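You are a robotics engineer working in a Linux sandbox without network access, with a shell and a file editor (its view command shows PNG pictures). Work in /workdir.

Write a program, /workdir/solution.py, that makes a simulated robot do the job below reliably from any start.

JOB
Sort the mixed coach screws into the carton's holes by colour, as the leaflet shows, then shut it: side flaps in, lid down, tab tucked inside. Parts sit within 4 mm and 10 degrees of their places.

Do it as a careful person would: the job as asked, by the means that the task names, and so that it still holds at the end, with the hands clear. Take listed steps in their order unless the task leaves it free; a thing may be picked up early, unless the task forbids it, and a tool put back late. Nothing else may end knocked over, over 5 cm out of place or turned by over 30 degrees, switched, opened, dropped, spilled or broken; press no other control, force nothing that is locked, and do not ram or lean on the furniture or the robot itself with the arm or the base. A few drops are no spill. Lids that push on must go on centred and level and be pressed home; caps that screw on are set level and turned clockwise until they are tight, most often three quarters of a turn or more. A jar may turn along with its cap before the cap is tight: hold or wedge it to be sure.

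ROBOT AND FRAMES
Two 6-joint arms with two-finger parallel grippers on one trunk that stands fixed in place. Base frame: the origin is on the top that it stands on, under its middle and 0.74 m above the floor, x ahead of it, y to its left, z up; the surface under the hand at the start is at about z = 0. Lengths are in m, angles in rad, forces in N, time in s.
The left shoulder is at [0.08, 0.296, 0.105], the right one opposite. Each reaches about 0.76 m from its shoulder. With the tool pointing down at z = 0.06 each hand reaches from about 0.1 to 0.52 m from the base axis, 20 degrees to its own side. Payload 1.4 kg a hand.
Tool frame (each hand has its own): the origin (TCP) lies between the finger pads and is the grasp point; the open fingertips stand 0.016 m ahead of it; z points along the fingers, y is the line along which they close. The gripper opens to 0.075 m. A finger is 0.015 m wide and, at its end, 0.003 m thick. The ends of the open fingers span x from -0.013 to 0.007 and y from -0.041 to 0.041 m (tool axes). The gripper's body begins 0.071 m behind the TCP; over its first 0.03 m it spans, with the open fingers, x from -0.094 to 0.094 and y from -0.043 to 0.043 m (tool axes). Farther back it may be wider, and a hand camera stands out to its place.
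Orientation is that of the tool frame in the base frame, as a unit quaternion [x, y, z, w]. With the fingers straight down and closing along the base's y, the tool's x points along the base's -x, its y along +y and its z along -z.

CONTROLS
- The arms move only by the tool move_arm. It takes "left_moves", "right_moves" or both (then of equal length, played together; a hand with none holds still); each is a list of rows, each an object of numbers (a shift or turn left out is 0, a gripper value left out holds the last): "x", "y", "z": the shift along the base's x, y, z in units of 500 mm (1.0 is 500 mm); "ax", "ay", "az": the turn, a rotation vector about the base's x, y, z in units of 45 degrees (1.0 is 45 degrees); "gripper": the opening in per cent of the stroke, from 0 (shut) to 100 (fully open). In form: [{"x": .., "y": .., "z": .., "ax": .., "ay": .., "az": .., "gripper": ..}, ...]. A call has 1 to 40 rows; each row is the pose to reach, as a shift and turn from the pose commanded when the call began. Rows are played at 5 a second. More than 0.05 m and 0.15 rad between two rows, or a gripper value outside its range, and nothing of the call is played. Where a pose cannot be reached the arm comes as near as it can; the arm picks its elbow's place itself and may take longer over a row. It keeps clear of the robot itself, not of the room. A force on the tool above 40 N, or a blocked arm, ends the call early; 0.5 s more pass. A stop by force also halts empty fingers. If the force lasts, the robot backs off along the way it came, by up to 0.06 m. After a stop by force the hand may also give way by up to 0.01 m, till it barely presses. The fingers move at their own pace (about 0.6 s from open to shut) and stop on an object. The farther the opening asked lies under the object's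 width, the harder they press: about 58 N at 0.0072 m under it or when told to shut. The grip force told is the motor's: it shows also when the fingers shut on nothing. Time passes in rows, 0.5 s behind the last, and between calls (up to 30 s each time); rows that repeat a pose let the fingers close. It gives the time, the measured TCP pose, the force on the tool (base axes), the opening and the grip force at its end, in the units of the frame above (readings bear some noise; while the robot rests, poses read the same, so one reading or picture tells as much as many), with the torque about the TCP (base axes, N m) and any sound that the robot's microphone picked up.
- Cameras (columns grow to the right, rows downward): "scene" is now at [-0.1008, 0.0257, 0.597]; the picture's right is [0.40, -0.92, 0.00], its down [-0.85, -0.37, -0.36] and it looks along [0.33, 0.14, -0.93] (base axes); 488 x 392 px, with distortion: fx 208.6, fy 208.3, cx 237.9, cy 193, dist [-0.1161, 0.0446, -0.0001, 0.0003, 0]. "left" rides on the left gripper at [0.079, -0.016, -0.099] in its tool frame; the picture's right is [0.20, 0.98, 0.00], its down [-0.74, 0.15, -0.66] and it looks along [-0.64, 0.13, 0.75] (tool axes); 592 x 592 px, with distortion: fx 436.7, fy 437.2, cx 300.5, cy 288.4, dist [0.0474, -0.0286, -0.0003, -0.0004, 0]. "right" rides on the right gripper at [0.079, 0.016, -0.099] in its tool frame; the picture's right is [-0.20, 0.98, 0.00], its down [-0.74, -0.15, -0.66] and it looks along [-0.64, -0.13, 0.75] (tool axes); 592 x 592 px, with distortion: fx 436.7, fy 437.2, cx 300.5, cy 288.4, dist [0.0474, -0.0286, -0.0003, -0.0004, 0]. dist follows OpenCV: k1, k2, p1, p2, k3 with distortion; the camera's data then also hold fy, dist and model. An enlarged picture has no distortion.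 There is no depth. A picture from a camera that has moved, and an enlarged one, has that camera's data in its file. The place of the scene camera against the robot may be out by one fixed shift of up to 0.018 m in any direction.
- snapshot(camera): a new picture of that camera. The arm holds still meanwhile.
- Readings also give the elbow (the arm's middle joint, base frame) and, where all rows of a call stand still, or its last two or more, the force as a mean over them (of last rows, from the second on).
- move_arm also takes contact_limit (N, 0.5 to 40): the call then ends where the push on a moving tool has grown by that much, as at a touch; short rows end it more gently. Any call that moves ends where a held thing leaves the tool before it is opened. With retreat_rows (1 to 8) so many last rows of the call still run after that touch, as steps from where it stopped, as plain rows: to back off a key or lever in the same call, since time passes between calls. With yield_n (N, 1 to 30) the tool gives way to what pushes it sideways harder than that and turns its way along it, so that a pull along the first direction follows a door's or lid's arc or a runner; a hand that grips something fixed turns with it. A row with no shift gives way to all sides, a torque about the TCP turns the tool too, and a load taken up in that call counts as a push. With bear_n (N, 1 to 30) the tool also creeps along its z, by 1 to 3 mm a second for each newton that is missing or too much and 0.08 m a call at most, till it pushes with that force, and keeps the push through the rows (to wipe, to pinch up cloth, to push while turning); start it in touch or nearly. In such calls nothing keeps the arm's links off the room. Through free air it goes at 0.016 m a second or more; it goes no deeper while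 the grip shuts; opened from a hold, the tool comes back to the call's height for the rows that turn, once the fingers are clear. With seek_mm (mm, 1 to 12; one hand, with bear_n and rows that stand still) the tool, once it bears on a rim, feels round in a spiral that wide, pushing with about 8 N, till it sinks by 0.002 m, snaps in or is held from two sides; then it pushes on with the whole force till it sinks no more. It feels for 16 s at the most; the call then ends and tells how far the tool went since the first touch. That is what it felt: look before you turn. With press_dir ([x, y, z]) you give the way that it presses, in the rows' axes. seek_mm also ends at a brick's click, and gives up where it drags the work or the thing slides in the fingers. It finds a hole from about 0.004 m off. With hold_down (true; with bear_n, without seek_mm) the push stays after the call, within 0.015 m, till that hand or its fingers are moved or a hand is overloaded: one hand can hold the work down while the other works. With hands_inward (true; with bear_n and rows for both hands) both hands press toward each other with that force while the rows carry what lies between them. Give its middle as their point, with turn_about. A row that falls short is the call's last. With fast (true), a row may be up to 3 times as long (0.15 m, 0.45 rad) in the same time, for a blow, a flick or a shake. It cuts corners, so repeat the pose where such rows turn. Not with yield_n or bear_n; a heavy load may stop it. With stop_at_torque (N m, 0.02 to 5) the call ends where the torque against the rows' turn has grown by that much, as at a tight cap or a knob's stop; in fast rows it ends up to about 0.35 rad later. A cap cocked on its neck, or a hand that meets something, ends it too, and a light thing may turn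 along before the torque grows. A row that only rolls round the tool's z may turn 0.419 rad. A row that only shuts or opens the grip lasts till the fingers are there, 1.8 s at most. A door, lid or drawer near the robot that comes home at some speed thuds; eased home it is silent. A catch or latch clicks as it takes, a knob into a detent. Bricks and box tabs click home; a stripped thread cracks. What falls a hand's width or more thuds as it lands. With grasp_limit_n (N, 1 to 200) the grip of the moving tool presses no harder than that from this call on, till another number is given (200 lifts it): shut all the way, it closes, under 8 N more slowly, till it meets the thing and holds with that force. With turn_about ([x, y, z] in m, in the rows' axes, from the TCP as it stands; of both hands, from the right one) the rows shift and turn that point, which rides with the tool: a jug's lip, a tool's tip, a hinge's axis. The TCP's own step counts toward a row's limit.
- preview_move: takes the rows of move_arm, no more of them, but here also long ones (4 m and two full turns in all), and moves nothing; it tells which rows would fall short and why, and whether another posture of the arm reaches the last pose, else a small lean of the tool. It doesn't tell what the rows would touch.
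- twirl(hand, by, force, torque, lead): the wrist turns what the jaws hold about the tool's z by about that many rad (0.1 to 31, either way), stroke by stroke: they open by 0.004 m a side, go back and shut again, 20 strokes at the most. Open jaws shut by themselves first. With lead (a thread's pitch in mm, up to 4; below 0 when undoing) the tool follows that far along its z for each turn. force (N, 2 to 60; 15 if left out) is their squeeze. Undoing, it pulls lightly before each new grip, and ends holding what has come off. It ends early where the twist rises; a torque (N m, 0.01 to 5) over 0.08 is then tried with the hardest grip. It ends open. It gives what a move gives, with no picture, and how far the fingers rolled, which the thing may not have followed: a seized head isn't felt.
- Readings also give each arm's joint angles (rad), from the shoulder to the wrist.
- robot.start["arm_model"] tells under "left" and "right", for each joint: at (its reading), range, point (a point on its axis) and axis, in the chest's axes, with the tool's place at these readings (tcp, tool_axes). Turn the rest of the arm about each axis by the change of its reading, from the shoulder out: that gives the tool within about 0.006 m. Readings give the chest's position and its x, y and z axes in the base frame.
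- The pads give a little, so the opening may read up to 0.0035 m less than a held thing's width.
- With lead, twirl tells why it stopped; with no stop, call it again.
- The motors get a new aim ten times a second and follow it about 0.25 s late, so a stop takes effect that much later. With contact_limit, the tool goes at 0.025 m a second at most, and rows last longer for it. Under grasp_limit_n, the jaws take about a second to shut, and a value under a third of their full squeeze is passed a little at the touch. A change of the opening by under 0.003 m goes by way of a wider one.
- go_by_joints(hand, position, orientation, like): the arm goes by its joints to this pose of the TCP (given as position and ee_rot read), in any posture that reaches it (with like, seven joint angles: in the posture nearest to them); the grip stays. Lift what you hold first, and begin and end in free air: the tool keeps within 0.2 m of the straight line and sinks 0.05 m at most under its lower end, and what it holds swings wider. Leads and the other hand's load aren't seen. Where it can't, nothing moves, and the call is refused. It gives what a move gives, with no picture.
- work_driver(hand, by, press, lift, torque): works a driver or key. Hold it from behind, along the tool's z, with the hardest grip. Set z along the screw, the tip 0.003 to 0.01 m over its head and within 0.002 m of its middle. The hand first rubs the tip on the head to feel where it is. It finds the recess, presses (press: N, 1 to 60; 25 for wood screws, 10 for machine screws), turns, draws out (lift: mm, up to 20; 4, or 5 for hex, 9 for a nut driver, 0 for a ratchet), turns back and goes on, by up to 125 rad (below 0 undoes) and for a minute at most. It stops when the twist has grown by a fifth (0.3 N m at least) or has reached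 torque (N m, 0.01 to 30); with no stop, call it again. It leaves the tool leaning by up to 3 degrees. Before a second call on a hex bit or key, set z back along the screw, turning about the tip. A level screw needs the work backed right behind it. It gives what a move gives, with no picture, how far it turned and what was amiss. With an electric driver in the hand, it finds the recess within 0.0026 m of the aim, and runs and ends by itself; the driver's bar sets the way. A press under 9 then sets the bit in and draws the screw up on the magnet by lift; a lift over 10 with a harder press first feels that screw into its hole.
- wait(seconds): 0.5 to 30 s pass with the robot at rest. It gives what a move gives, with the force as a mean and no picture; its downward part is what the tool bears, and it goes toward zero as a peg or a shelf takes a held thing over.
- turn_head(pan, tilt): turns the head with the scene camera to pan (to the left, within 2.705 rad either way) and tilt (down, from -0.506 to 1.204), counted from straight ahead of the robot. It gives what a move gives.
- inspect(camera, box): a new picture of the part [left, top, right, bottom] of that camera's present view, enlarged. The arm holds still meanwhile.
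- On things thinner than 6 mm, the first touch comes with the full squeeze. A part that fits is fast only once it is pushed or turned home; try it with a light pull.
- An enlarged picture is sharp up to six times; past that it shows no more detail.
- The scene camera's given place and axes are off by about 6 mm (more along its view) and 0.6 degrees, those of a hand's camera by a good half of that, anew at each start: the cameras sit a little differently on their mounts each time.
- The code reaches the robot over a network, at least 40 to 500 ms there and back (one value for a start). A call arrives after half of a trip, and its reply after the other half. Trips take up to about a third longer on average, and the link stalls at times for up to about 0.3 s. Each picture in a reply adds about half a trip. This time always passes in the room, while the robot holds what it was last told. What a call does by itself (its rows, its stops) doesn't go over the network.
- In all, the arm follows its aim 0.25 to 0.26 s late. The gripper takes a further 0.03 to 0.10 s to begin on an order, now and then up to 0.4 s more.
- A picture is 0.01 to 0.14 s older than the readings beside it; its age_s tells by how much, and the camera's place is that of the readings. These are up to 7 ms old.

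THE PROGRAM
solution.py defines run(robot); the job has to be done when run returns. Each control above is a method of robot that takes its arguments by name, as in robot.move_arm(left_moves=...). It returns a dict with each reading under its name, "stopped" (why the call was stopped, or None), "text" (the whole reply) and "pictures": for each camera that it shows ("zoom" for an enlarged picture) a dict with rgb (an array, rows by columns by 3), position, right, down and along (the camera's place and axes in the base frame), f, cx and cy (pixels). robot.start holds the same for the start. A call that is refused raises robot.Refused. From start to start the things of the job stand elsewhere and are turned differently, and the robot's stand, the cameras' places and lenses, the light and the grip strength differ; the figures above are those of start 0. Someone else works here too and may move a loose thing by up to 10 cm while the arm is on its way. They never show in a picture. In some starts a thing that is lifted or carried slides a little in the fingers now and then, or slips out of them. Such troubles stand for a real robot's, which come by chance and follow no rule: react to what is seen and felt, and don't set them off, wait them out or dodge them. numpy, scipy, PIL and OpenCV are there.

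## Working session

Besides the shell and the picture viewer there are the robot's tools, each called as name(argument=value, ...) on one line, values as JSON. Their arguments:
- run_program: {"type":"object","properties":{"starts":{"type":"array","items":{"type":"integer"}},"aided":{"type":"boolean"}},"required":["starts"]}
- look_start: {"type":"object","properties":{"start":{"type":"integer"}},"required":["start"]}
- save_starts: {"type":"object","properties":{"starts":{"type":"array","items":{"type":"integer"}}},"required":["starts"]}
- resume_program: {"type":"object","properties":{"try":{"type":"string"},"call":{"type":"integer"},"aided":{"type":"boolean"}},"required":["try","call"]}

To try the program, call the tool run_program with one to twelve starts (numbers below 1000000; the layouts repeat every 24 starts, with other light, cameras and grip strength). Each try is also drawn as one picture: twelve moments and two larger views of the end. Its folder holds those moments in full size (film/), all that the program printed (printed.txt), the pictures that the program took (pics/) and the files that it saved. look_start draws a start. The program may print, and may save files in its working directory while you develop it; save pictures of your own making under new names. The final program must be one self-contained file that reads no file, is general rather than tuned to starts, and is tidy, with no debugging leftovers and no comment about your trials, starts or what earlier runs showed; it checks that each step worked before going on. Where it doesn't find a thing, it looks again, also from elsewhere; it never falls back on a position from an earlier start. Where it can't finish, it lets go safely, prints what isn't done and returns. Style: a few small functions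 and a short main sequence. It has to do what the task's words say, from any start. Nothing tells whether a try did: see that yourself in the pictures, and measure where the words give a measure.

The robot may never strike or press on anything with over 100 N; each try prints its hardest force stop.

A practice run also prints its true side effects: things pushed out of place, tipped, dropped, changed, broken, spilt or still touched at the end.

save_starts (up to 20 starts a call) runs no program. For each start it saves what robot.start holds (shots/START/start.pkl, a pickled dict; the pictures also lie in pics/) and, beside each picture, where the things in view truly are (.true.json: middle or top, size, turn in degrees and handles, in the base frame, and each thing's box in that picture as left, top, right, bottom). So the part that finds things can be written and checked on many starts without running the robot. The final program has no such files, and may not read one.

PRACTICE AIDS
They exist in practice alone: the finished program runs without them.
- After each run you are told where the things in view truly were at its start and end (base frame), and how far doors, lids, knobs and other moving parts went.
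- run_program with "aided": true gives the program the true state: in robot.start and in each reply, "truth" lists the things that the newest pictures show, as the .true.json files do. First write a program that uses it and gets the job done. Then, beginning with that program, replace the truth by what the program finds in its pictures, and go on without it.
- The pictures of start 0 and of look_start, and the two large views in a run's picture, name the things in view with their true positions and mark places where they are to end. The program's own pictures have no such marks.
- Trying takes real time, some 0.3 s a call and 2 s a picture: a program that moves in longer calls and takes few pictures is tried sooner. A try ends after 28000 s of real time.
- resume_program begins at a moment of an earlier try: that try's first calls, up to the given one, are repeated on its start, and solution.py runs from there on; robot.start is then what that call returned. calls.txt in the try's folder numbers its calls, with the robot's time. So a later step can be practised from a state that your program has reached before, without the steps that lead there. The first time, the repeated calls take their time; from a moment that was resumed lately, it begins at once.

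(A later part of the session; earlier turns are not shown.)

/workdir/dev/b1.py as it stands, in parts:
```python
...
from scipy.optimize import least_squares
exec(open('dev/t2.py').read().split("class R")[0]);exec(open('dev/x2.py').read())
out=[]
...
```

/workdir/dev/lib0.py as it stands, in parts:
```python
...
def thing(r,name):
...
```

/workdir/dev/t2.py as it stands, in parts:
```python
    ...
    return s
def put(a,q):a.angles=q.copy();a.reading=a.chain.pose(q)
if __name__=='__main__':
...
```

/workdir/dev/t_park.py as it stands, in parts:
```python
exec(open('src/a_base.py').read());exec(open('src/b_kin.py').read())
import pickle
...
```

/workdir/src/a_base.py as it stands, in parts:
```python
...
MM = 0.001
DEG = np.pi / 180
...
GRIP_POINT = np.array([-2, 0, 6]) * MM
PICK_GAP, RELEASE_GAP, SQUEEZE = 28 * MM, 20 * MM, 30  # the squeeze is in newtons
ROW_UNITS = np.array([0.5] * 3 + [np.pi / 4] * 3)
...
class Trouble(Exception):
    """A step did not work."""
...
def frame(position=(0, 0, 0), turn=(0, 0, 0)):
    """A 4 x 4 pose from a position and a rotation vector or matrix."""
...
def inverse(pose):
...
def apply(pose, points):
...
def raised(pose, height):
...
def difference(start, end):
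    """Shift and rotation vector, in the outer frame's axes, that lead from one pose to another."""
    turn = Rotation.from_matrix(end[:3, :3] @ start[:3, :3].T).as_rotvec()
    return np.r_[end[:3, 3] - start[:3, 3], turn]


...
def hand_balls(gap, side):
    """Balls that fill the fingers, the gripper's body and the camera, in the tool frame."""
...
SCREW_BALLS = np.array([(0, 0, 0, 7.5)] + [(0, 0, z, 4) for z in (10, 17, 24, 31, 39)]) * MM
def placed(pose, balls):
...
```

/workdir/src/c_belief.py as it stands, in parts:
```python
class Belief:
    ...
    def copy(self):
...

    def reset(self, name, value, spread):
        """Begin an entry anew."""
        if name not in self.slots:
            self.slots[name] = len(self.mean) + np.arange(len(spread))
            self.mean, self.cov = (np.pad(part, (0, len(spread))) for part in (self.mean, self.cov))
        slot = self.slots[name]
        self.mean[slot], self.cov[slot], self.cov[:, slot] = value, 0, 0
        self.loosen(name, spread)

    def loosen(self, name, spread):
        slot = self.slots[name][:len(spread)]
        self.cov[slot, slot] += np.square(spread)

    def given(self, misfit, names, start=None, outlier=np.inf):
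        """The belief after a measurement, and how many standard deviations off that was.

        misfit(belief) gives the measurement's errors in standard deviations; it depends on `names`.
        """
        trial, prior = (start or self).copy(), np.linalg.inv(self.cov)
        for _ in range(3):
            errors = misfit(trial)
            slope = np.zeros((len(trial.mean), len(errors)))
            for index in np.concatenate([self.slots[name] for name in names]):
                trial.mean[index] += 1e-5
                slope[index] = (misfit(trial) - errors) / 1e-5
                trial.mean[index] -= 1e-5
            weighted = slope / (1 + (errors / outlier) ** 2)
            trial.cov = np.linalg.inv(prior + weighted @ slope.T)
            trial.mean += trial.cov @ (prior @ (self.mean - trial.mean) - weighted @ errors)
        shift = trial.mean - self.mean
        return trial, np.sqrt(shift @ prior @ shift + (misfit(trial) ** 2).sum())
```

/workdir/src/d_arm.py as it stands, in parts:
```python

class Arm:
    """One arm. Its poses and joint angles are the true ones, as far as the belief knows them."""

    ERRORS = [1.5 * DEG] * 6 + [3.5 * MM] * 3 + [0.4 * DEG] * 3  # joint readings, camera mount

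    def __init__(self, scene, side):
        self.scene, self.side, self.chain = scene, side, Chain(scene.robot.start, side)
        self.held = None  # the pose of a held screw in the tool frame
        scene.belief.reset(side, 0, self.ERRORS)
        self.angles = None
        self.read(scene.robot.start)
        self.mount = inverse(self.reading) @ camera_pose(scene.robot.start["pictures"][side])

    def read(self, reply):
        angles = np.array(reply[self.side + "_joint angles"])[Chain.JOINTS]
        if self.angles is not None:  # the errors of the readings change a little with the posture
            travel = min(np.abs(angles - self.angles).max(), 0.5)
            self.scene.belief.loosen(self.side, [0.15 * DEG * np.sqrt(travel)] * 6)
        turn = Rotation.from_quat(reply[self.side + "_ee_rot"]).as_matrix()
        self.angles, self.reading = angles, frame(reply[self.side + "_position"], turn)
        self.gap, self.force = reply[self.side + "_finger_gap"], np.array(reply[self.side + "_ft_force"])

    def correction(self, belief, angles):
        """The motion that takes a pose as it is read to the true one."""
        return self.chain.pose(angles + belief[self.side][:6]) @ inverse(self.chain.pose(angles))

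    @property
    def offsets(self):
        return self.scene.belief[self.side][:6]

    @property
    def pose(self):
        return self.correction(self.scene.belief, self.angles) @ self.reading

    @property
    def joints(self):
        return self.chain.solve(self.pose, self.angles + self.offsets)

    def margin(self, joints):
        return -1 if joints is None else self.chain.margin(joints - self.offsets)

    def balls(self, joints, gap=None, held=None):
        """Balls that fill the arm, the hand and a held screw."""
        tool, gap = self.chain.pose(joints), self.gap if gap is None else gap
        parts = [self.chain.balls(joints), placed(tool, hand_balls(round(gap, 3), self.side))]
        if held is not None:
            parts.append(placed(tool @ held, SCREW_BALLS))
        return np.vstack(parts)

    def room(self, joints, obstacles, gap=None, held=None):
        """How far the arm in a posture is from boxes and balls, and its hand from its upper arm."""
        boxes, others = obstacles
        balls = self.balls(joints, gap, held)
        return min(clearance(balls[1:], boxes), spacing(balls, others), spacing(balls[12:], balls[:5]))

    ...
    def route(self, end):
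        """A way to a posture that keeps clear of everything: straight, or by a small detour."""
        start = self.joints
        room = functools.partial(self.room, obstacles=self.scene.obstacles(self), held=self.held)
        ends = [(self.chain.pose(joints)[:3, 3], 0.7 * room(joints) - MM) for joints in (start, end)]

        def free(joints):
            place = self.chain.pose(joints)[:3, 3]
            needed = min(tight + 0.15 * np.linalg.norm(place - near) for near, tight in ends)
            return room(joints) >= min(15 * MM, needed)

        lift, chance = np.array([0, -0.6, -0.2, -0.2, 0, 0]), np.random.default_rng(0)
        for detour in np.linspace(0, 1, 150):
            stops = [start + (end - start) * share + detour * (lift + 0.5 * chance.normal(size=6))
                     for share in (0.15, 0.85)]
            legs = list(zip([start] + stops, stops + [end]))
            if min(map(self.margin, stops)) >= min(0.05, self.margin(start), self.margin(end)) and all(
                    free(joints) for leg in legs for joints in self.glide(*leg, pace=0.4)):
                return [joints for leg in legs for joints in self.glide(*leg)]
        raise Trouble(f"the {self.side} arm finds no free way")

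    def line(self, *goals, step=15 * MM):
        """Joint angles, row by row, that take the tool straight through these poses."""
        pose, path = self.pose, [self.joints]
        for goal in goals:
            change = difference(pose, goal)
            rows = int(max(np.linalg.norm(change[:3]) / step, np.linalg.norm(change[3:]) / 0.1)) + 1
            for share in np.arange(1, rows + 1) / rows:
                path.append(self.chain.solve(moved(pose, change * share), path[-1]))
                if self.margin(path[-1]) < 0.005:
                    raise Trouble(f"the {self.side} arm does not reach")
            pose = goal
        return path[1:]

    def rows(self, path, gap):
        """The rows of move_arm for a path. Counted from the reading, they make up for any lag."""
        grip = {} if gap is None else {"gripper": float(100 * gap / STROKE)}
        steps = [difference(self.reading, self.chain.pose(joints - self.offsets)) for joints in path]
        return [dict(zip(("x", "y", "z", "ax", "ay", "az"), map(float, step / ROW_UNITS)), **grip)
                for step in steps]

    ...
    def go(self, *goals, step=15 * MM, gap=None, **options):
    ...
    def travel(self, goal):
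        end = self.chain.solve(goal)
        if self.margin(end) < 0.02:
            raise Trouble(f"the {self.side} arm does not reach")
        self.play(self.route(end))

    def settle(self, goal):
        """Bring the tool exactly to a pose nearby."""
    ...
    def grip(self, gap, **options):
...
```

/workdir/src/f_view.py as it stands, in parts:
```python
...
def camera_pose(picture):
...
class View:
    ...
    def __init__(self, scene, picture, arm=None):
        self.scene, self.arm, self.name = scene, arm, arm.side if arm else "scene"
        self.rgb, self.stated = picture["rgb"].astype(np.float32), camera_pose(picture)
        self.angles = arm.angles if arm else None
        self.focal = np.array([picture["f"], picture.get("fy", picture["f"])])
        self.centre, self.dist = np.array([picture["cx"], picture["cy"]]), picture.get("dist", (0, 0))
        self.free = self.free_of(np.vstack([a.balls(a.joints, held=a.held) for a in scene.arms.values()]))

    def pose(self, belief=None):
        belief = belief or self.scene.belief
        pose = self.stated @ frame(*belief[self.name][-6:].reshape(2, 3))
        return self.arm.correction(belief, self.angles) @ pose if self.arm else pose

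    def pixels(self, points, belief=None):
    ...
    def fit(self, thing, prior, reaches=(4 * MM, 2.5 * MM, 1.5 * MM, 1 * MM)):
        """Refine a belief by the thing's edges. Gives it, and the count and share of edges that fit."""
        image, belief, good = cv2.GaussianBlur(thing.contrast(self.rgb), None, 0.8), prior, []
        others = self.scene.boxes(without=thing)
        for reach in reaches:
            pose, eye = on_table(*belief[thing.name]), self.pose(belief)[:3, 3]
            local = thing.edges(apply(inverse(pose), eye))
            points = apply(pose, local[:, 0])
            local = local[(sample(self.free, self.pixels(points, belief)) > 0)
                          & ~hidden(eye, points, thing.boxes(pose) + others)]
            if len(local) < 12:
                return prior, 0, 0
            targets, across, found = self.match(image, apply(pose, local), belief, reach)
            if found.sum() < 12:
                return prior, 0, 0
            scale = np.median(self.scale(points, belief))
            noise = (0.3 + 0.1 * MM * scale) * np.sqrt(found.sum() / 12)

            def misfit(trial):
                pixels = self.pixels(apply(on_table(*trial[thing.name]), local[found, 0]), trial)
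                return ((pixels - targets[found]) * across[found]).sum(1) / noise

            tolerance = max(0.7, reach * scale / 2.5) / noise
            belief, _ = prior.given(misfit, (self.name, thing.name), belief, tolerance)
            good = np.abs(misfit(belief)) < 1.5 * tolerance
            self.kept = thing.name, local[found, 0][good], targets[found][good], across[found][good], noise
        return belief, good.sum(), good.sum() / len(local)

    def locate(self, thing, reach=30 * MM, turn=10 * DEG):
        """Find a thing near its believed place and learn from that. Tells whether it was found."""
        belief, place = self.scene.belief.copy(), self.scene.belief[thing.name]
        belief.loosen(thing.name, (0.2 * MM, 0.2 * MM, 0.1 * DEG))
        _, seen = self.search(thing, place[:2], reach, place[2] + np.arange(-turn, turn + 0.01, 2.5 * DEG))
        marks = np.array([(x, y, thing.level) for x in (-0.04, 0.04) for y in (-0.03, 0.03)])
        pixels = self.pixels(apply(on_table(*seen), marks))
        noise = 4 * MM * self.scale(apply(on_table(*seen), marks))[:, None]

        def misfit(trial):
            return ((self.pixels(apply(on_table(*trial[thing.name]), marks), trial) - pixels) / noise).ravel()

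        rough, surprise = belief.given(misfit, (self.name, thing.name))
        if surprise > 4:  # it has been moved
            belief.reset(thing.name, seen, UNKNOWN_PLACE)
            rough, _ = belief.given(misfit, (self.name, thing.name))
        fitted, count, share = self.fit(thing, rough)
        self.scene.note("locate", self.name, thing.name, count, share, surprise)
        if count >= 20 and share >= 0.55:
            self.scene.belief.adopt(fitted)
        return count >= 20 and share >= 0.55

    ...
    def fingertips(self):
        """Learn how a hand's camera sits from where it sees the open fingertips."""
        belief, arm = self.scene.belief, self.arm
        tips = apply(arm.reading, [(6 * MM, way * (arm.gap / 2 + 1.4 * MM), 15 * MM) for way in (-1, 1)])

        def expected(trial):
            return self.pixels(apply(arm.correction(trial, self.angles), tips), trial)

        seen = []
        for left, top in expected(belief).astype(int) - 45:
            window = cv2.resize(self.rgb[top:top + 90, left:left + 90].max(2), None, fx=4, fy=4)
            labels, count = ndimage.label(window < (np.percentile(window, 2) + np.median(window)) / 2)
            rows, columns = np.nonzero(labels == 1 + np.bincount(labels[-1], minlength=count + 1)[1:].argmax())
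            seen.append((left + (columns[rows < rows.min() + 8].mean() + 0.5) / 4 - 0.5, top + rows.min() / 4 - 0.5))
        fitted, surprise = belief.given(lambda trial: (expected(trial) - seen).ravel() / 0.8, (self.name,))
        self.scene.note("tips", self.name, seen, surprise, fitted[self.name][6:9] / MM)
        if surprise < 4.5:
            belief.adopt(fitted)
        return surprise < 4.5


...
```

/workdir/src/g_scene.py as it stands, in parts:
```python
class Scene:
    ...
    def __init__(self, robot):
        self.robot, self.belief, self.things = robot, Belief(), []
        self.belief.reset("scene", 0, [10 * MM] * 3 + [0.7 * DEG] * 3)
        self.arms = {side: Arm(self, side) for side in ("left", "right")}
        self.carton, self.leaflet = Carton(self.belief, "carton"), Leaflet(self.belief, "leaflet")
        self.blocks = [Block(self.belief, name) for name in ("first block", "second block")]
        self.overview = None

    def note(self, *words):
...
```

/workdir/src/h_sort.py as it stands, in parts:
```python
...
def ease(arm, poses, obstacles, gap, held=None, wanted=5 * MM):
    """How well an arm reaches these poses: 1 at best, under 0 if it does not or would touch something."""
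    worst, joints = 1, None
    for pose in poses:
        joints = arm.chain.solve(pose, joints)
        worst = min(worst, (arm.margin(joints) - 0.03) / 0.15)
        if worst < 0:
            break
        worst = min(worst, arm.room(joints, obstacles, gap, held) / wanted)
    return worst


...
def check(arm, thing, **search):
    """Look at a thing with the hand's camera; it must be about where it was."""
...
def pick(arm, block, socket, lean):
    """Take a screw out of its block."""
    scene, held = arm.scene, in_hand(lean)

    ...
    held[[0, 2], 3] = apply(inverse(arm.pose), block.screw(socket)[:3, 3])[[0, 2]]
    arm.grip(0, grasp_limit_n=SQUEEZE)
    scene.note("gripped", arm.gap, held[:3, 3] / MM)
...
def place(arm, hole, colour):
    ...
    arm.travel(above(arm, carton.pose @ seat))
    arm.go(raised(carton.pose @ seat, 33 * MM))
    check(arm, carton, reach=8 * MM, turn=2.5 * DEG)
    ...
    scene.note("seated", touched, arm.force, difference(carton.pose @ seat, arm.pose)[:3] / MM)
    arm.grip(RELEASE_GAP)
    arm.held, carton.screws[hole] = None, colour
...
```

```bash
cd /workdir
cat > src/b_kin.py <<'EOF'


# ---------------------------------------------------------------- arms

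class Chain:
    """The kinematics of one arm: from joint readings, given their errors, to true poses and back."""

    JOINTS = [0, 1, 3, 4, 5, 6]
    # Errors: offsets and play of the joints, sag of shoulder and wrist, shift and tilt of the foot.
    EXPECTED = np.r_[np.zeros(12), 0.012, 0.015, np.zeros(5)]
    SPREAD = np.r_[[0.022] * 6, [0.0013] * 6, 0.008, 0.005, 0.006, 0.004, 0.003, 0.008, 0.012]
    EXACT = np.zeros(19)

    def __init__(self, start, side):
        model, chest = start["arm_model"][side], np.array(start["chest position"])
        self.zero = np.array(model["at"])[self.JOINTS]
        self.low, self.high = np.array(model["range"])[self.JOINTS].T
        self.points = np.array(model["point"])[self.JOINTS] + chest
        axes = np.array(model["axis"])[self.JOINTS]
        self.axes = axes / np.linalg.norm(axes, axis=1, keepdims=True)
        turn = Rotation.from_matrix(np.array(model["tool_axes"]).T).as_matrix()
        self.tool = frame(np.array(model["tcp"]) + chest, turn)

    def links(self, joints, errors=EXACT):
        """The tool's pose, and each joint's point and axis."""
        sag = (0, errors[12] * np.sin(joints[1]), 0, errors[13] * np.sin(sum(joints[1:4])), 0, 0)
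        angles = joints - self.zero + errors[:6] + errors[6:12] + sag
        turn, shift, points, axes = cv2.Rodrigues(np.append(errors[17:19], 0))[0], errors[14:17], [], []
        for point, axis, angle in zip(self.points, self.axes, angles):
            points.append(turn @ point + shift)
            axes.append(turn @ axis)
            turn = turn @ cv2.Rodrigues(axis * angle)[0]
            shift = points[-1] - turn @ point
        return frame(shift, turn) @ self.tool, np.array(points), np.array(axes)

    def pose(self, joints, errors=EXACT):
        return self.links(joints, errors)[0]

    def solve(self, goal, joints=None, errors=EXACT):
        """Joint readings for a tool pose, regardless of the joints' ranges; None if there are none."""
        if joints is None:
            wrist = apply(goal, (-0.044, 0, -0.17)) - self.points[0]
            joints = np.array([np.arctan2(wrist[1], wrist[0]) * self.axes[0, 2], 0.1, 1.8, 1, 1.57, 0])
        weight = np.array([1, 1, 1, 0.2, 0.2, 0.2])
        for _ in range(20):
            pose, points, axes = self.links(joints, errors)
            error = difference(pose, goal) * weight
            if np.abs(error).max() < 3e-5:
                return joints
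            jacobian = np.hstack([np.cross(axes, pose[:3, 3] - points), axes]) * weight
            step = np.linalg.solve(jacobian @ jacobian.T + 1e-5 * np.eye(6), jacobian @ error)
            joints = joints + step * min(1, 0.6 / np.abs(step).max())
        return None

    def margin(self, joints):
        """How far (rad) the joints are from their ends, and the arm from a singular posture."""
        if joints is None:
            return -1
        _, points, axes = self.links(joints)
        wrist_out = (points[4] - points[0])[:2] @ (axes[1, 1], -axes[1, 0])
        return min((joints - self.low).min(), (self.high - joints).min(), joints[2] / 2 - 0.25, 4 * wrist_out - 0.12)
EOF
python3 - <<'EOF'
s=open('src/c_belief.py').read()
i=s.index("    def reset");j=s.index("    def given")
s=s[:i]+'''    def reset(self, name, value, spread):
        """Begin an entry anew."""
        if name not in self.slots:
            self.slots[name] = len(self.mean) + np.arange(len(spread))
            self.mean, self.cov = (np.pad(part, (0, len(spread))) for part in (self.mean, self.cov))
        self.drift(name, spread, keep=0)
        self.mean[self.slots[name]] = value

    def drift(self, name, spread, keep=1, part=slice(None)):
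        """Let an entry, or a part of it, keep only a share of its value and change by chance."""
        slot = self.slots[name][part]
        self.mean[slot] *= keep
        self.cov[slot] *= keep
        self.cov[:, slot] *= keep
        self.cov[slot, slot] += np.square(spread)

'''+s[j:]
open('src/c_belief.py','w').write(s)
s=open('src/d_arm.py').read()
j=s.index("    def room(")
s='''

class Arm:
    """One arm. Its poses are the true ones as far as the belief knows; its joint angles are as read."""

    def __init__(self, scene, side):
        start = scene.robot.start
        self.scene, self.side, self.chain = scene, side, Chain(start, side)
        scene.belief.reset(side, Chain.EXPECTED, Chain.SPREAD)
        scene.belief.reset(side + " camera", 0, [3.5 * MM] * 3 + [0.3 * DEG] * 3)
        self.held = None  # the pose of a held screw in the tool frame
        self.joints = self.chain.zero
        self.read(start)
        self.mount = inverse(self.chain.pose(self.joints)) @ camera_pose(start["pictures"][side])

    def read(self, reply):
        angles = np.array(reply[self.side + "_joint angles"])[Chain.JOINTS]
        turn = Rotation.from_quat(reply[self.side + "_ee_rot"]).as_matrix()
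        finer = self.chain.solve(frame(reply[self.side + "_position"], turn), angles)
        keep = np.exp(-np.abs(angles - self.joints).max() / 0.3)  # the play changes as the arm moves
        self.scene.belief.drift(self.side, Chain.SPREAD[6:12] * np.sqrt(1 - keep ** 2), keep, slice(6, 12))
        self.joints = angles if finer is None else finer
        self.gap, self.force = reply[self.side + "_finger_gap"], np.array(reply[self.side + "_ft_force"])

    @property
    def errors(self):
        return self.scene.belief[self.side]

    @property
    def pose(self):
        return self.chain.pose(self.joints, self.errors)

    def solve(self, goal, near=None):
        return self.chain.solve(goal, near, self.errors)

    def balls(self, joints, gap=None, held=None):
        """Balls that fill the upper arm (five), the forearm and wrist (seven), the hand and a held screw."""
        tool, points, axes = self.chain.links(joints, self.errors)
        line = np.vstack([points[1] + np.outer(np.arange(5) / 4, points[2] - points[1]),
                          points[2] + np.outer(np.arange(1, 6) / 5, points[3] - points[2]),
                          points[4], points[4] - 0.03 * axes[4] * axes[0, 2]])
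        hand = hand_balls(round(self.gap if gap is None else gap, 3), self.side)
        screw = [] if held is None else [placed(tool @ held, SCREW_BALLS)]
        return np.vstack([np.column_stack([line, [0.04] * 12]), placed(tool, hand)] + screw)

'''+s[j:]
s=s.replace("self.margin","self.chain.margin").replace("self.chain.solve(moved","self.solve(moved").replace("end = self.chain.solve(goal)","end = self.solve(goal)")
s=s.replace("steps = [difference(self.reading, self.chain.pose(joints - self.offsets)) for joints in path]","steps = [difference(self.chain.pose(self.joints), self.chain.pose(joints)) for joints in path]")
open('src/d_arm.py','w').write(s)
s=open('src/f_view.py').read()
s=s.replace('''        self.scene, self.arm, self.name = scene, arm, arm.side if arm else "scene"
''','''        self.scene, self.arm = scene, arm
        self.names = (arm.side + " camera", arm.side) if arm else ("scene camera",)
''')
s=s.replace('''        self.angles = arm.angles if arm else None
''','''        if arm:  # count the camera's stated place from the tool
            self.joints, self.stated = arm.joints, inverse(arm.chain.pose(arm.joints)) @ self.stated
''')
s=s.replace('''        pose = self.stated @ frame(*belief[self.name][-6:].reshape(2, 3))
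        return self.arm.correction(belief, self.angles) @ pose if self.arm else pose''','''        pose = self.stated @ frame(*belief[self.names[0]].reshape(2, 3))
        return self.arm.chain.pose(self.joints, belief[self.arm.side]) @ pose if self.arm else pose''')
s=s.replace("(self.name, thing.name)","(*self.names, thing.name)").replace('"locate", self.name','"locate", self.names[-1]')
s=s.replace("belief.loosen(","belief.drift(")
s=s.replace("tips = apply(arm.reading, [(6 * MM, way * (arm.gap / 2 + 1.4 * MM), 15 * MM) for way in (-1, 1)])","tips = apply(arm.pose, [(6 * MM, way * (arm.gap / 2 + 1.4 * MM), 15 * MM) for way in (-1, 1)])")
i=s.index("        def expected(trial)");j=s.index("        seen = []")
s=s[:i].rstrip()+"\n"+s[j:]
s=s.replace("in expected(belief).astype","in self.pixels(tips).astype").replace("(expected(trial) - seen).ravel() / 0.8, (self.name,))","(self.pixels(tips, trial) - seen).ravel() / 0.8, self.names[:1])")
s=s.replace('"tips", self.name, seen, surprise, fitted[self.name][6:9] / MM','"tips", self.names[1], surprise, fitted[self.names[0]][:3] / MM')
open('src/f_view.py','w').write(s)
s=open('src/g_scene.py').read()
s=s.replace('self.belief.reset("scene", 0','self.belief.reset("scene camera", 0')
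open('src/g_scene.py','w').write(s)
s=open('src/a_base.py').read()
s=s.replace("turn = Rotation.from_matrix(end[:3, :3] @ start[:3, :3].T).as_rotvec()\n    return np.r_[end[:3, 3] - start[:3, 3], turn]","turn = Rotation.from_matrix(end[:3, :3] @ start[:3, :3].T).as_rotvec()\n    return np.concatenate([end[:3, 3] - start[:3, 3], turn])")
s=s.replace("PICK_GAP, RELEASE_GAP, SQUEEZE = 28 * MM, 20 * MM, 30  # the squeeze is in newtons","PICK_GAP, RELEASE_GAP = 28 * MM, 20 * MM")
open('src/a_base.py','w').write(s)
s=open('src/h_sort.py').read()
s=s.replace("arm.chain.solve","arm.solve").replace("arm.margin","arm.chain.margin").replace("belief.loosen(","belief.drift(").replace("arm.grip(0, grasp_limit_n=SQUEEZE)","arm.grip(0)")
i=s.index("    arm.go(raised(carton.pose @ seat, 33 * MM))");j=s.index("    arm.grip(RELEASE_GAP)")
s=s[:i]+'''    for shift in ((0, 0), (0, 0), (2.5, 0), (-2.5, 0), (0, 2.5), (0, -2.5), (5, 0), (-5, 0)):
        aim = seat @ frame(np.array([*shift, 0]) * MM)
        arm.go(raised(carton.pose @ aim, 31 * MM))
        check(arm, carton, reach=8 * MM, turn=2.5 * DEG)
        arm.settle(raised(carton.pose @ aim, 29 * MM))
        scene.note("over hole", hole)
        arm.go(raised(carton.pose @ aim, 15 * MM), step=3 * MM)
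        scene.note("probe", arm.force, difference(carton.pose @ seat, arm.pose)[:3] / MM)
        if difference(carton.pose @ seat, arm.pose)[2] < 20 * MM:
            break
    else:
        raise Trouble("the screw does not go into its hole")
    arm.go(raised(arm.pose, -difference(carton.pose @ seat, arm.pose)[2]), step=4 * MM)
    scene.note("seated", arm.force, difference(carton.pose @ seat, arm.pose)[:3] / MM)
'''+s[j:]
open('src/h_sort.py','w').write(s)
s=open('dev/t2.py').read()
s=s.replace("def put(a,q):a.angles=q.copy();a.reading=a.chain.pose(q)","def put(a,q):a.joints=q.copy()")
open('dev/t2.py','w').write(s)
EOF
dev/build.sh dev/dbg.py; cat dev/x2.py > /tmp/x.py; cp dev/x2.py src/y_tmp.py; sed -i 's/scene.belief.loosen.*/pass/' src/y_tmp.py; python3 dev/replay.py runs/016_start3 | cut -c1-100 | awk 'NR>9' | head -24; rm src/y_tmp.py
```

```text
#14 t22 locate right carton 189 0.913 2.09 prior err [-15.06  -4.23] -1.1
#16 t24 locate right carton 172 0.994 0 prior err [-10.9    3.19] -1.0
#18 t26 locate right carton 176 0.936 0.423 prior err [-11.3    2.03] -1.0
#20 t30 locate right carton 215 0.995 0.559 prior err [-11.03   1.35] -1.0
#22 t32 locate right carton 208 0.995 0.684 prior err [-11.31   2.87] -0.9
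#24 t36 locate right first block 96 1 0.875 prior err [-14.33   2.69] -0.3
#26 t39 locate right first block 89 1 1.29 prior err [-12.06   1.35] -0.1
#28 t42 locate right first block 87 1 1.27 prior err [-11.74   0.98] -0.1
#30 t46 locate right first block 70 1 2.2 prior err [-11.69   0.95] -0.1
#32 t48 locate right first block 87 1 0.71 prior err [-11.15   1.38] -0.1
#34 t51 locate right carton 181 0.978 0.708 prior err [-9.87  1.4 ] -0.8
#36 t53 locate right carton 209 0.968 0 prior err [-9.79  1.57] -0.8
#38 t58 locate right carton 169 0.994 0 prior err [-9.92  1.67] -0.8
#41 t68 locate left carton 200 0.976 1.06 prior err [-9.99  1.62] -0.8
#43 t71 locate left carton 215 0.995 0.751 prior err [-6.12  0.56] -1.1
#45 t73 locate left carton 164 0.976 0.521 prior err [-4.04 -0.67] -1.2
#47 t76 locate left carton 215 1 0 prior err [-3.9  -0.79] -1.2
#49 t80 locate left carton 213 0.986 0 prior err [-4.02 -0.22] -1.1
#51 t84 locate left first block 141 1 0.99 prior err [-7.   -0.97] -0.4
#53 t88 locate left first block 107 1 0 prior err [-7.75 -0.48] -0.4
#55 t90 locate left first block 92 0.989 2.03 prior err [-7.69 -0.54] -0.4
#57 t92 locate left first block 85 0.955 1.09 prior err [-7.71 -0.52] -0.3
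#59 t96 locate left first block 116 1 0.654 prior err [-7.65 -0.51] -0.3
#62 t104 locate left second block 97 1 0.835 prior err [-3.87 -0.35] -0.4
```

```bash
cd /workdir; ls; ls runs; wc -l src/*.py
```

```text
dev
pics
runs
shots
solution.py
src
start0
002_start1
004_start15
005_start15
006_start11
007_start11
008_start11
009_start11
010_start0
010_start15
011_start0
011_start15
011_start16
012_start1
013_start1
014_start1
015_start1
016_start2
016_start3
016_start7
  180 src/a_base.py
   61 src/b_kin.py
   53 src/c_belief.py
  125 src/d_arm.py
  104 src/e_things.py
  171 src/f_view.py
   87 src/g_scene.py
  173 src/h_sort.py
   18 src/z_main.py
  972 total
```

```bash
cd /workdir; cat src/a_base.py src/b_kin.py src/c_belief.py
```

```text
"""Sort coach screws into their carton by colour and shut the carton.

The scene camera finds the things and checks each step; the hand cameras guide the fingers.
Every picture of a known thing also refines the errors of the arms' readings and the cameras.
Lengths are in metres; the angles in the tables below and in attitude() are in degrees.
"""
import functools
import itertools

import cv2
import numpy as np
from scipy import ndimage
from scipy.spatial.distance import cdist
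from scipy.spatial.transform import Rotation

MM = 0.001
DEG = np.pi / 180

# The carton's frame: x along the front to the right, y towards the lid, z up from the table.
HOLES = [np.array([x, y, 28.5]) * MM for x in (-51, -17, 17, 51) for y in (20, -20)]
HOLE_COLOURS = ["yellow"] * 4 + ["black"] * 2 + ["zinc"] * 2
HOLE_RADIUS = 4.5 * MM
INSERT_Z = 28.5 * MM
LABELS = ((-68.4, -0.6, 1), (1.0, 33.0, 1), (35.0, 68.2, -1))  # from, to (mm); 1 if darker than the card
CARDS = {"left": (39, 34.5), "right": (39, 34.5), "lid": (75, 87.5), "tab": (72, 15)}  # mm: half width, length
OPEN = {"left": 132, "right": 138, "lid": 128, "tab": 36}

# The blocks, and the screws, whose frame lies in the middle of the head with z down the shank.
BLOCK_HALF, BLOCK_Z = 55 * MM, 28 * MM
SOCKETS = [np.array([x, y, 28]) * MM for x in (-25, 25) for y in (-25, 25)]
HEAD_FLATS, HEAD_HALF, TIP = 13 * MM, 2.8 * MM, 43.2 * MM
HEAD_IN_BLOCK, HEAD_IN_CARTON = 49.2 * MM, 47.2 * MM

# The hand, in the tool frame.
STROKE = 75 * MM
FINGER_END = 16 * MM
GRIP_POINT = np.array([-2, 0, 6]) * MM
PICK_GAP, RELEASE_GAP = 28 * MM, 20 * MM
ROW_UNITS = np.array([0.5] * 3 + [np.pi / 4] * 3)
REST = {"left": np.array([-0.3, -0.8, 1.95, 0.5, 1.57, 0]), "right": np.array([0, -0.8, 1.95, 0.5, 1.57, 0])}


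class Trouble(Exception):
    """A step did not work."""


# ---------------------------------------------------------------- geometry

def frame(position=(0, 0, 0), turn=(0, 0, 0)):
    """A 4 x 4 pose from a position and a rotation vector or matrix."""
    pose = np.eye(4)
    turn = np.asarray(turn, float)
    pose[:3, :3] = turn if turn.ndim == 2 else cv2.Rodrigues(turn)[0]
    pose[:3, 3] = position
    return pose


def inverse(pose):
    return frame(-pose[:3, :3].T @ pose[:3, 3], pose[:3, :3].T)


def apply(pose, points):
    return np.asarray(points) @ pose[:3, :3].T + pose[:3, 3]


def on_table(x, y, yaw):
    return frame((x, y, 0), (0, 0, yaw))


def yaw_of(pose):
    return np.arctan2(pose[1, 0], pose[0, 0])


def raised(pose, height):
    return frame((0, 0, height)) @ pose


def difference(start, end):
    """Shift and rotation vector, in the outer frame's axes, that lead from one pose to another."""
    turn = Rotation.from_matrix(end[:3, :3] @ start[:3, :3].T).as_rotvec()
    return np.concatenate([end[:3, 3] - start[:3, 3], turn])


def moved(pose, step):
    return frame(pose[:3, 3] + step[:3], frame(turn=step[3:])[:3, :3] @ pose[:3, :3])


def attitude(heading, lean=0, roll=0):
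    """The tool pointing down, its camera looking along `heading`, its fingers leant that way."""
    turn = Rotation.from_euler("ZYX", [heading, -lean, roll], degrees=True).as_matrix()
    return turn @ np.diag([-1.0, 1, -1])


def tool_at(point, turn, tool_point):
    """The tool pose with this rotation that brings a point of the tool to a place."""
    return frame(point - turn @ tool_point, turn)


def box(pose, low, high):
    """A box between two corners (mm) of a frame, as its inverse pose and half sizes."""
    low, high = np.array(low) * MM, np.array(high) * MM
    return inverse(pose @ frame((low + high) / 2)), (high - low) / 2


def clearance(balls, boxes):
    """The least distance between balls (x, y, z, radius) and boxes."""
    poses, halves = map(np.array, zip(*boxes))
    local = balls[:, :3] @ poses[:, :3, :3].transpose(0, 2, 1) + poses[:, None, :3, 3]
    outside = np.abs(local) - halves[:, None]
    distance = np.linalg.norm(np.maximum(outside, 0), axis=2) + np.minimum(outside.max(2), 0)
    return (distance - balls[:, 3]).min()


def spacing(balls, others):
    """The least distance between two sets of balls."""
    return (cdist(balls[:, :3], others[:, :3]) - balls[:, 3:] - others[:, 3]).min()


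def hidden(eye, points, boxes):
    """Which of the points a box hides from the eye."""
    result = np.zeros(len(points), bool)
    for pose, half in boxes:
        start = apply(pose, eye)
        ray = apply(pose, points) - start + 1e-9
        near, far = (-half - start) / ray, (half - start) / ray
        enter, leave = np.minimum(near, far).max(1), np.maximum(near, far).min(1)
        result |= (enter < leave) & (enter < 0.995) & (leave > 0)
    return result


# ---------------------------------------------------------------- shapes

def hinge(part, angles):
    """The frame of a flap, the lid or the tab in the carton's: x along the fold, y along the card."""
    if part == "tab":
        return hinge("lid", angles) @ frame((0, CARDS["lid"][1] * MM, 0), ((angles["tab"] - 90) * DEG, 0, 0))
    place, yaw = {"left": ((-75, 0, 57), -90), "right": ((75, 0, 57), 90),
                  "lid": ((0, 45, 58), 180)}[part]
    return frame(np.array(place) * MM, (0, 0, yaw * DEG)) @ frame(turn=(angles[part] * DEG, 0, 0))


def screw_boxes(screw):
    return [box(screw, (-7.5, -6.5, -2.8), (7.5, 6.5, 2.8)), box(screw, (-4, -4, 0), (4, 4, 43))]


def upright(pose, place, height):
    """The pose of a screw that stands at a place of a thing, its flats facing the thing's x."""
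    return pose @ frame((*place[:2], height), attitude(90))


@functools.lru_cache
def hand_balls(gap, side):
    """Balls that fill the fingers, the gripper's body and the camera, in the tool frame."""
    balls = []
    for back in (2.5, 7, 13, 20, 28, 37, 47, 58, 70):
        thick = np.interp(back, (0, 28, 80), (2.5, 7, 28))
        edge = np.interp(back, (0, 22, 55, 61, 71), (-5.5, -24, -54, -64, -95))
        radius = max(0.6 * thick, 2.5)
        for x in np.linspace(edge + radius, 6 - radius, int((6 - edge) / (1.7 * radius)) + 1):
            balls += [(x, way * (gap / MM + thick) / 2, 16 - back, radius) for way in (-1, 1)]
    wide = max(gap / MM / 2 + 14, 34)
    balls += [(x, y, -80, 17) for x in np.linspace(-81, -7, 4) for y in np.linspace(-wide, wide, 4)]
    balls += [(-44, 0, z, 32) for z in (-110, -145, -180)]
    out = 1 if side == "right" else -1
    balls += [(x, out * (x + 44) / 7.3, -116, 9) for x in (0, 20, 40, 60)] + [(88, out * 18, -111, 20)]
    return np.array(balls) * MM


SURROUNDINGS = [box(np.eye(4), *corners) for corners in (
    ((-900, -900, -50), (900, 900, 0)),  # the table
    ((-50, -50, 0), (50, 50, 25)), ((-25, -25, 0), (25, 25, 600)),  # the scene camera's pole
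    ((25, 265, 0), (95, 335, 70)), ((25, -335, 0), (95, -265, 70)),  # the arms' feet
    ((550, -900, 0), (900, 900, 900)), ((-900, -900, 0), (900, -520, 900)))]  # the ends of the work space
UNKNOWN_PLACE = (0.05, 0.05, 0.3)
SCREW_BALLS = np.array([(0, 0, 0, 7.5)] + [(0, 0, z, 4) for z in (10, 17, 24, 31, 39)]) * MM


def placed(pose, balls):
    return np.c_[apply(pose, balls[:, :3]), balls[:, 3]]



# ---------------------------------------------------------------- arms

class Chain:
    """The kinematics of one arm: from joint readings, given their errors, to true poses and back."""

    JOINTS = [0, 1, 3, 4, 5, 6]
    # Errors: offsets and play of the joints, sag of shoulder and wrist, shift and tilt of the foot.
    EXPECTED = np.r_[np.zeros(12), 0.012, 0.015, np.zeros(5)]
    SPREAD = np.r_[[0.022] * 6, [0.0013] * 6, 0.008, 0.005, 0.006, 0.004, 0.003, 0.008, 0.012]
    EXACT = np.zeros(19)

    def __init__(self, start, side):
        model, chest = start["arm_model"][side], np.array(start["chest position"])
        self.zero = np.array(model["at"])[self.JOINTS]
        self.low, self.high = np.array(model["range"])[self.JOINTS].T
        self.points = np.array(model["point"])[self.JOINTS] + chest
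        axes = np.array(model["axis"])[self.JOINTS]
        self.axes = axes / np.linalg.norm(axes, axis=1, keepdims=True)
        turn = Rotation.from_matrix(np.array(model["tool_axes"]).T).as_matrix()
        self.tool = frame(np.array(model["tcp"]) + chest, turn)

    def links(self, joints, errors=EXACT):
        """The tool's pose, and each joint's point and axis."""
        sag = (0, errors[12] * np.sin(joints[1]), 0, errors[13] * np.sin(sum(joints[1:4])), 0, 0)
        angles = joints - self.zero + errors[:6] + errors[6:12] + sag
        turn, shift, points, axes = cv2.Rodrigues(np.append(errors[17:19], 0))[0], errors[14:17], [], []
        for point, axis, angle in zip(self.points, self.axes, angles):
            points.append(turn @ point + shift)
            axes.append(turn @ axis)
            turn = turn @ cv2.Rodrigues(axis * angle)[0]
            shift = points[-1] - turn @ point
        return frame(shift, turn) @ self.tool, np.array(points), np.array(axes)

    def pose(self, joints, errors=EXACT):
        return self.links(joints, errors)[0]

    def solve(self, goal, joints=None, errors=EXACT):
        """Joint readings for a tool pose, regardless of the joints' ranges; None if there are none."""
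        if joints is None:
            wrist = apply(goal, (-0.044, 0, -0.17)) - self.points[0]
            joints = np.array([np.arctan2(wrist[1], wrist[0]) * self.axes[0, 2], 0.1, 1.8, 1, 1.57, 0])
        weight = np.array([1, 1, 1, 0.2, 0.2, 0.2])
        for _ in range(20):
            pose, points, axes = self.links(joints, errors)
            error = difference(pose, goal) * weight
            if np.abs(error).max() < 3e-5:
                return joints
            jacobian = np.hstack([np.cross(axes, pose[:3, 3] - points), axes]) * weight
            step = np.linalg.solve(jacobian @ jacobian.T + 1e-5 * np.eye(6), jacobian @ error)
            joints = joints + step * min(1, 0.6 / np.abs(step).max())
        return None

    def margin(self, joints):
        """How far (rad) the joints are from their ends, and the arm from a singular posture."""
        if joints is None:
            return -1
        _, points, axes = self.links(joints)
        wrist_out = (points[4] - points[0])[:2] @ (axes[1, 1], -axes[1, 0])
        return min((joints - self.low).min(), (self.high - joints).min(), joints[2] / 2 - 0.25, 4 * wrist_out - 0.12)


class Belief:
    """A Kalman filter over named entries: errors of the arms and cameras, places of the things."""

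    def __init__(self):
        self.slots, self.mean, self.cov = {}, np.zeros(0), np.zeros((0, 0))

    def __getitem__(self, name):
        return self.mean[self.slots[name]]

    def copy(self):
        twin = Belief()
        twin.adopt(self)
        return twin

    def adopt(self, other):
        self.slots, self.mean, self.cov = dict(other.slots), other.mean.copy(), other.cov.copy()

    def reset(self, name, value, spread):
        """Begin an entry anew."""
        if name not in self.slots:
            self.slots[name] = len(self.mean) + np.arange(len(spread))
            self.mean, self.cov = (np.pad(part, (0, len(spread))) for part in (self.mean, self.cov))
        self.drift(name, spread, keep=0)
        self.mean[self.slots[name]] = value

    def drift(self, name, spread, keep=1, part=slice(None)):
        """Let an entry, or a part of it, keep only a share of its value and change by chance."""
        slot = self.slots[name][part]
        self.mean[slot] *= keep
        self.cov[slot] *= keep
        self.cov[:, slot] *= keep
        self.cov[slot, slot] += np.square(spread)

    def given(self, misfit, names, start=None, outlier=np.inf):
        """The belief after a measurement, and how many standard deviations off that was.

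        misfit(belief) gives the measurement's errors in standard deviations; it depends on `names`.
        """
        trial, prior = (start or self).copy(), np.linalg.inv(self.cov)
        for _ in range(3):
            errors = misfit(trial)
            slope = np.zeros((len(trial.mean), len(errors)))
            for index in np.concatenate([self.slots[name] for name in names]):
                trial.mean[index] += 1e-5
                slope[index] = (misfit(trial) - errors) / 1e-5
                trial.mean[index] -= 1e-5
            weighted = slope / (1 + (errors / outlier) ** 2)
            trial.cov = np.linalg.inv(prior + weighted @ slope.T)
            trial.mean += trial.cov @ (prior @ (self.mean - trial.mean) - weighted @ errors)
        shift = trial.mean - self.mean
        return trial, np.sqrt(shift @ prior @ shift + (misfit(trial) ** 2).sum())
```

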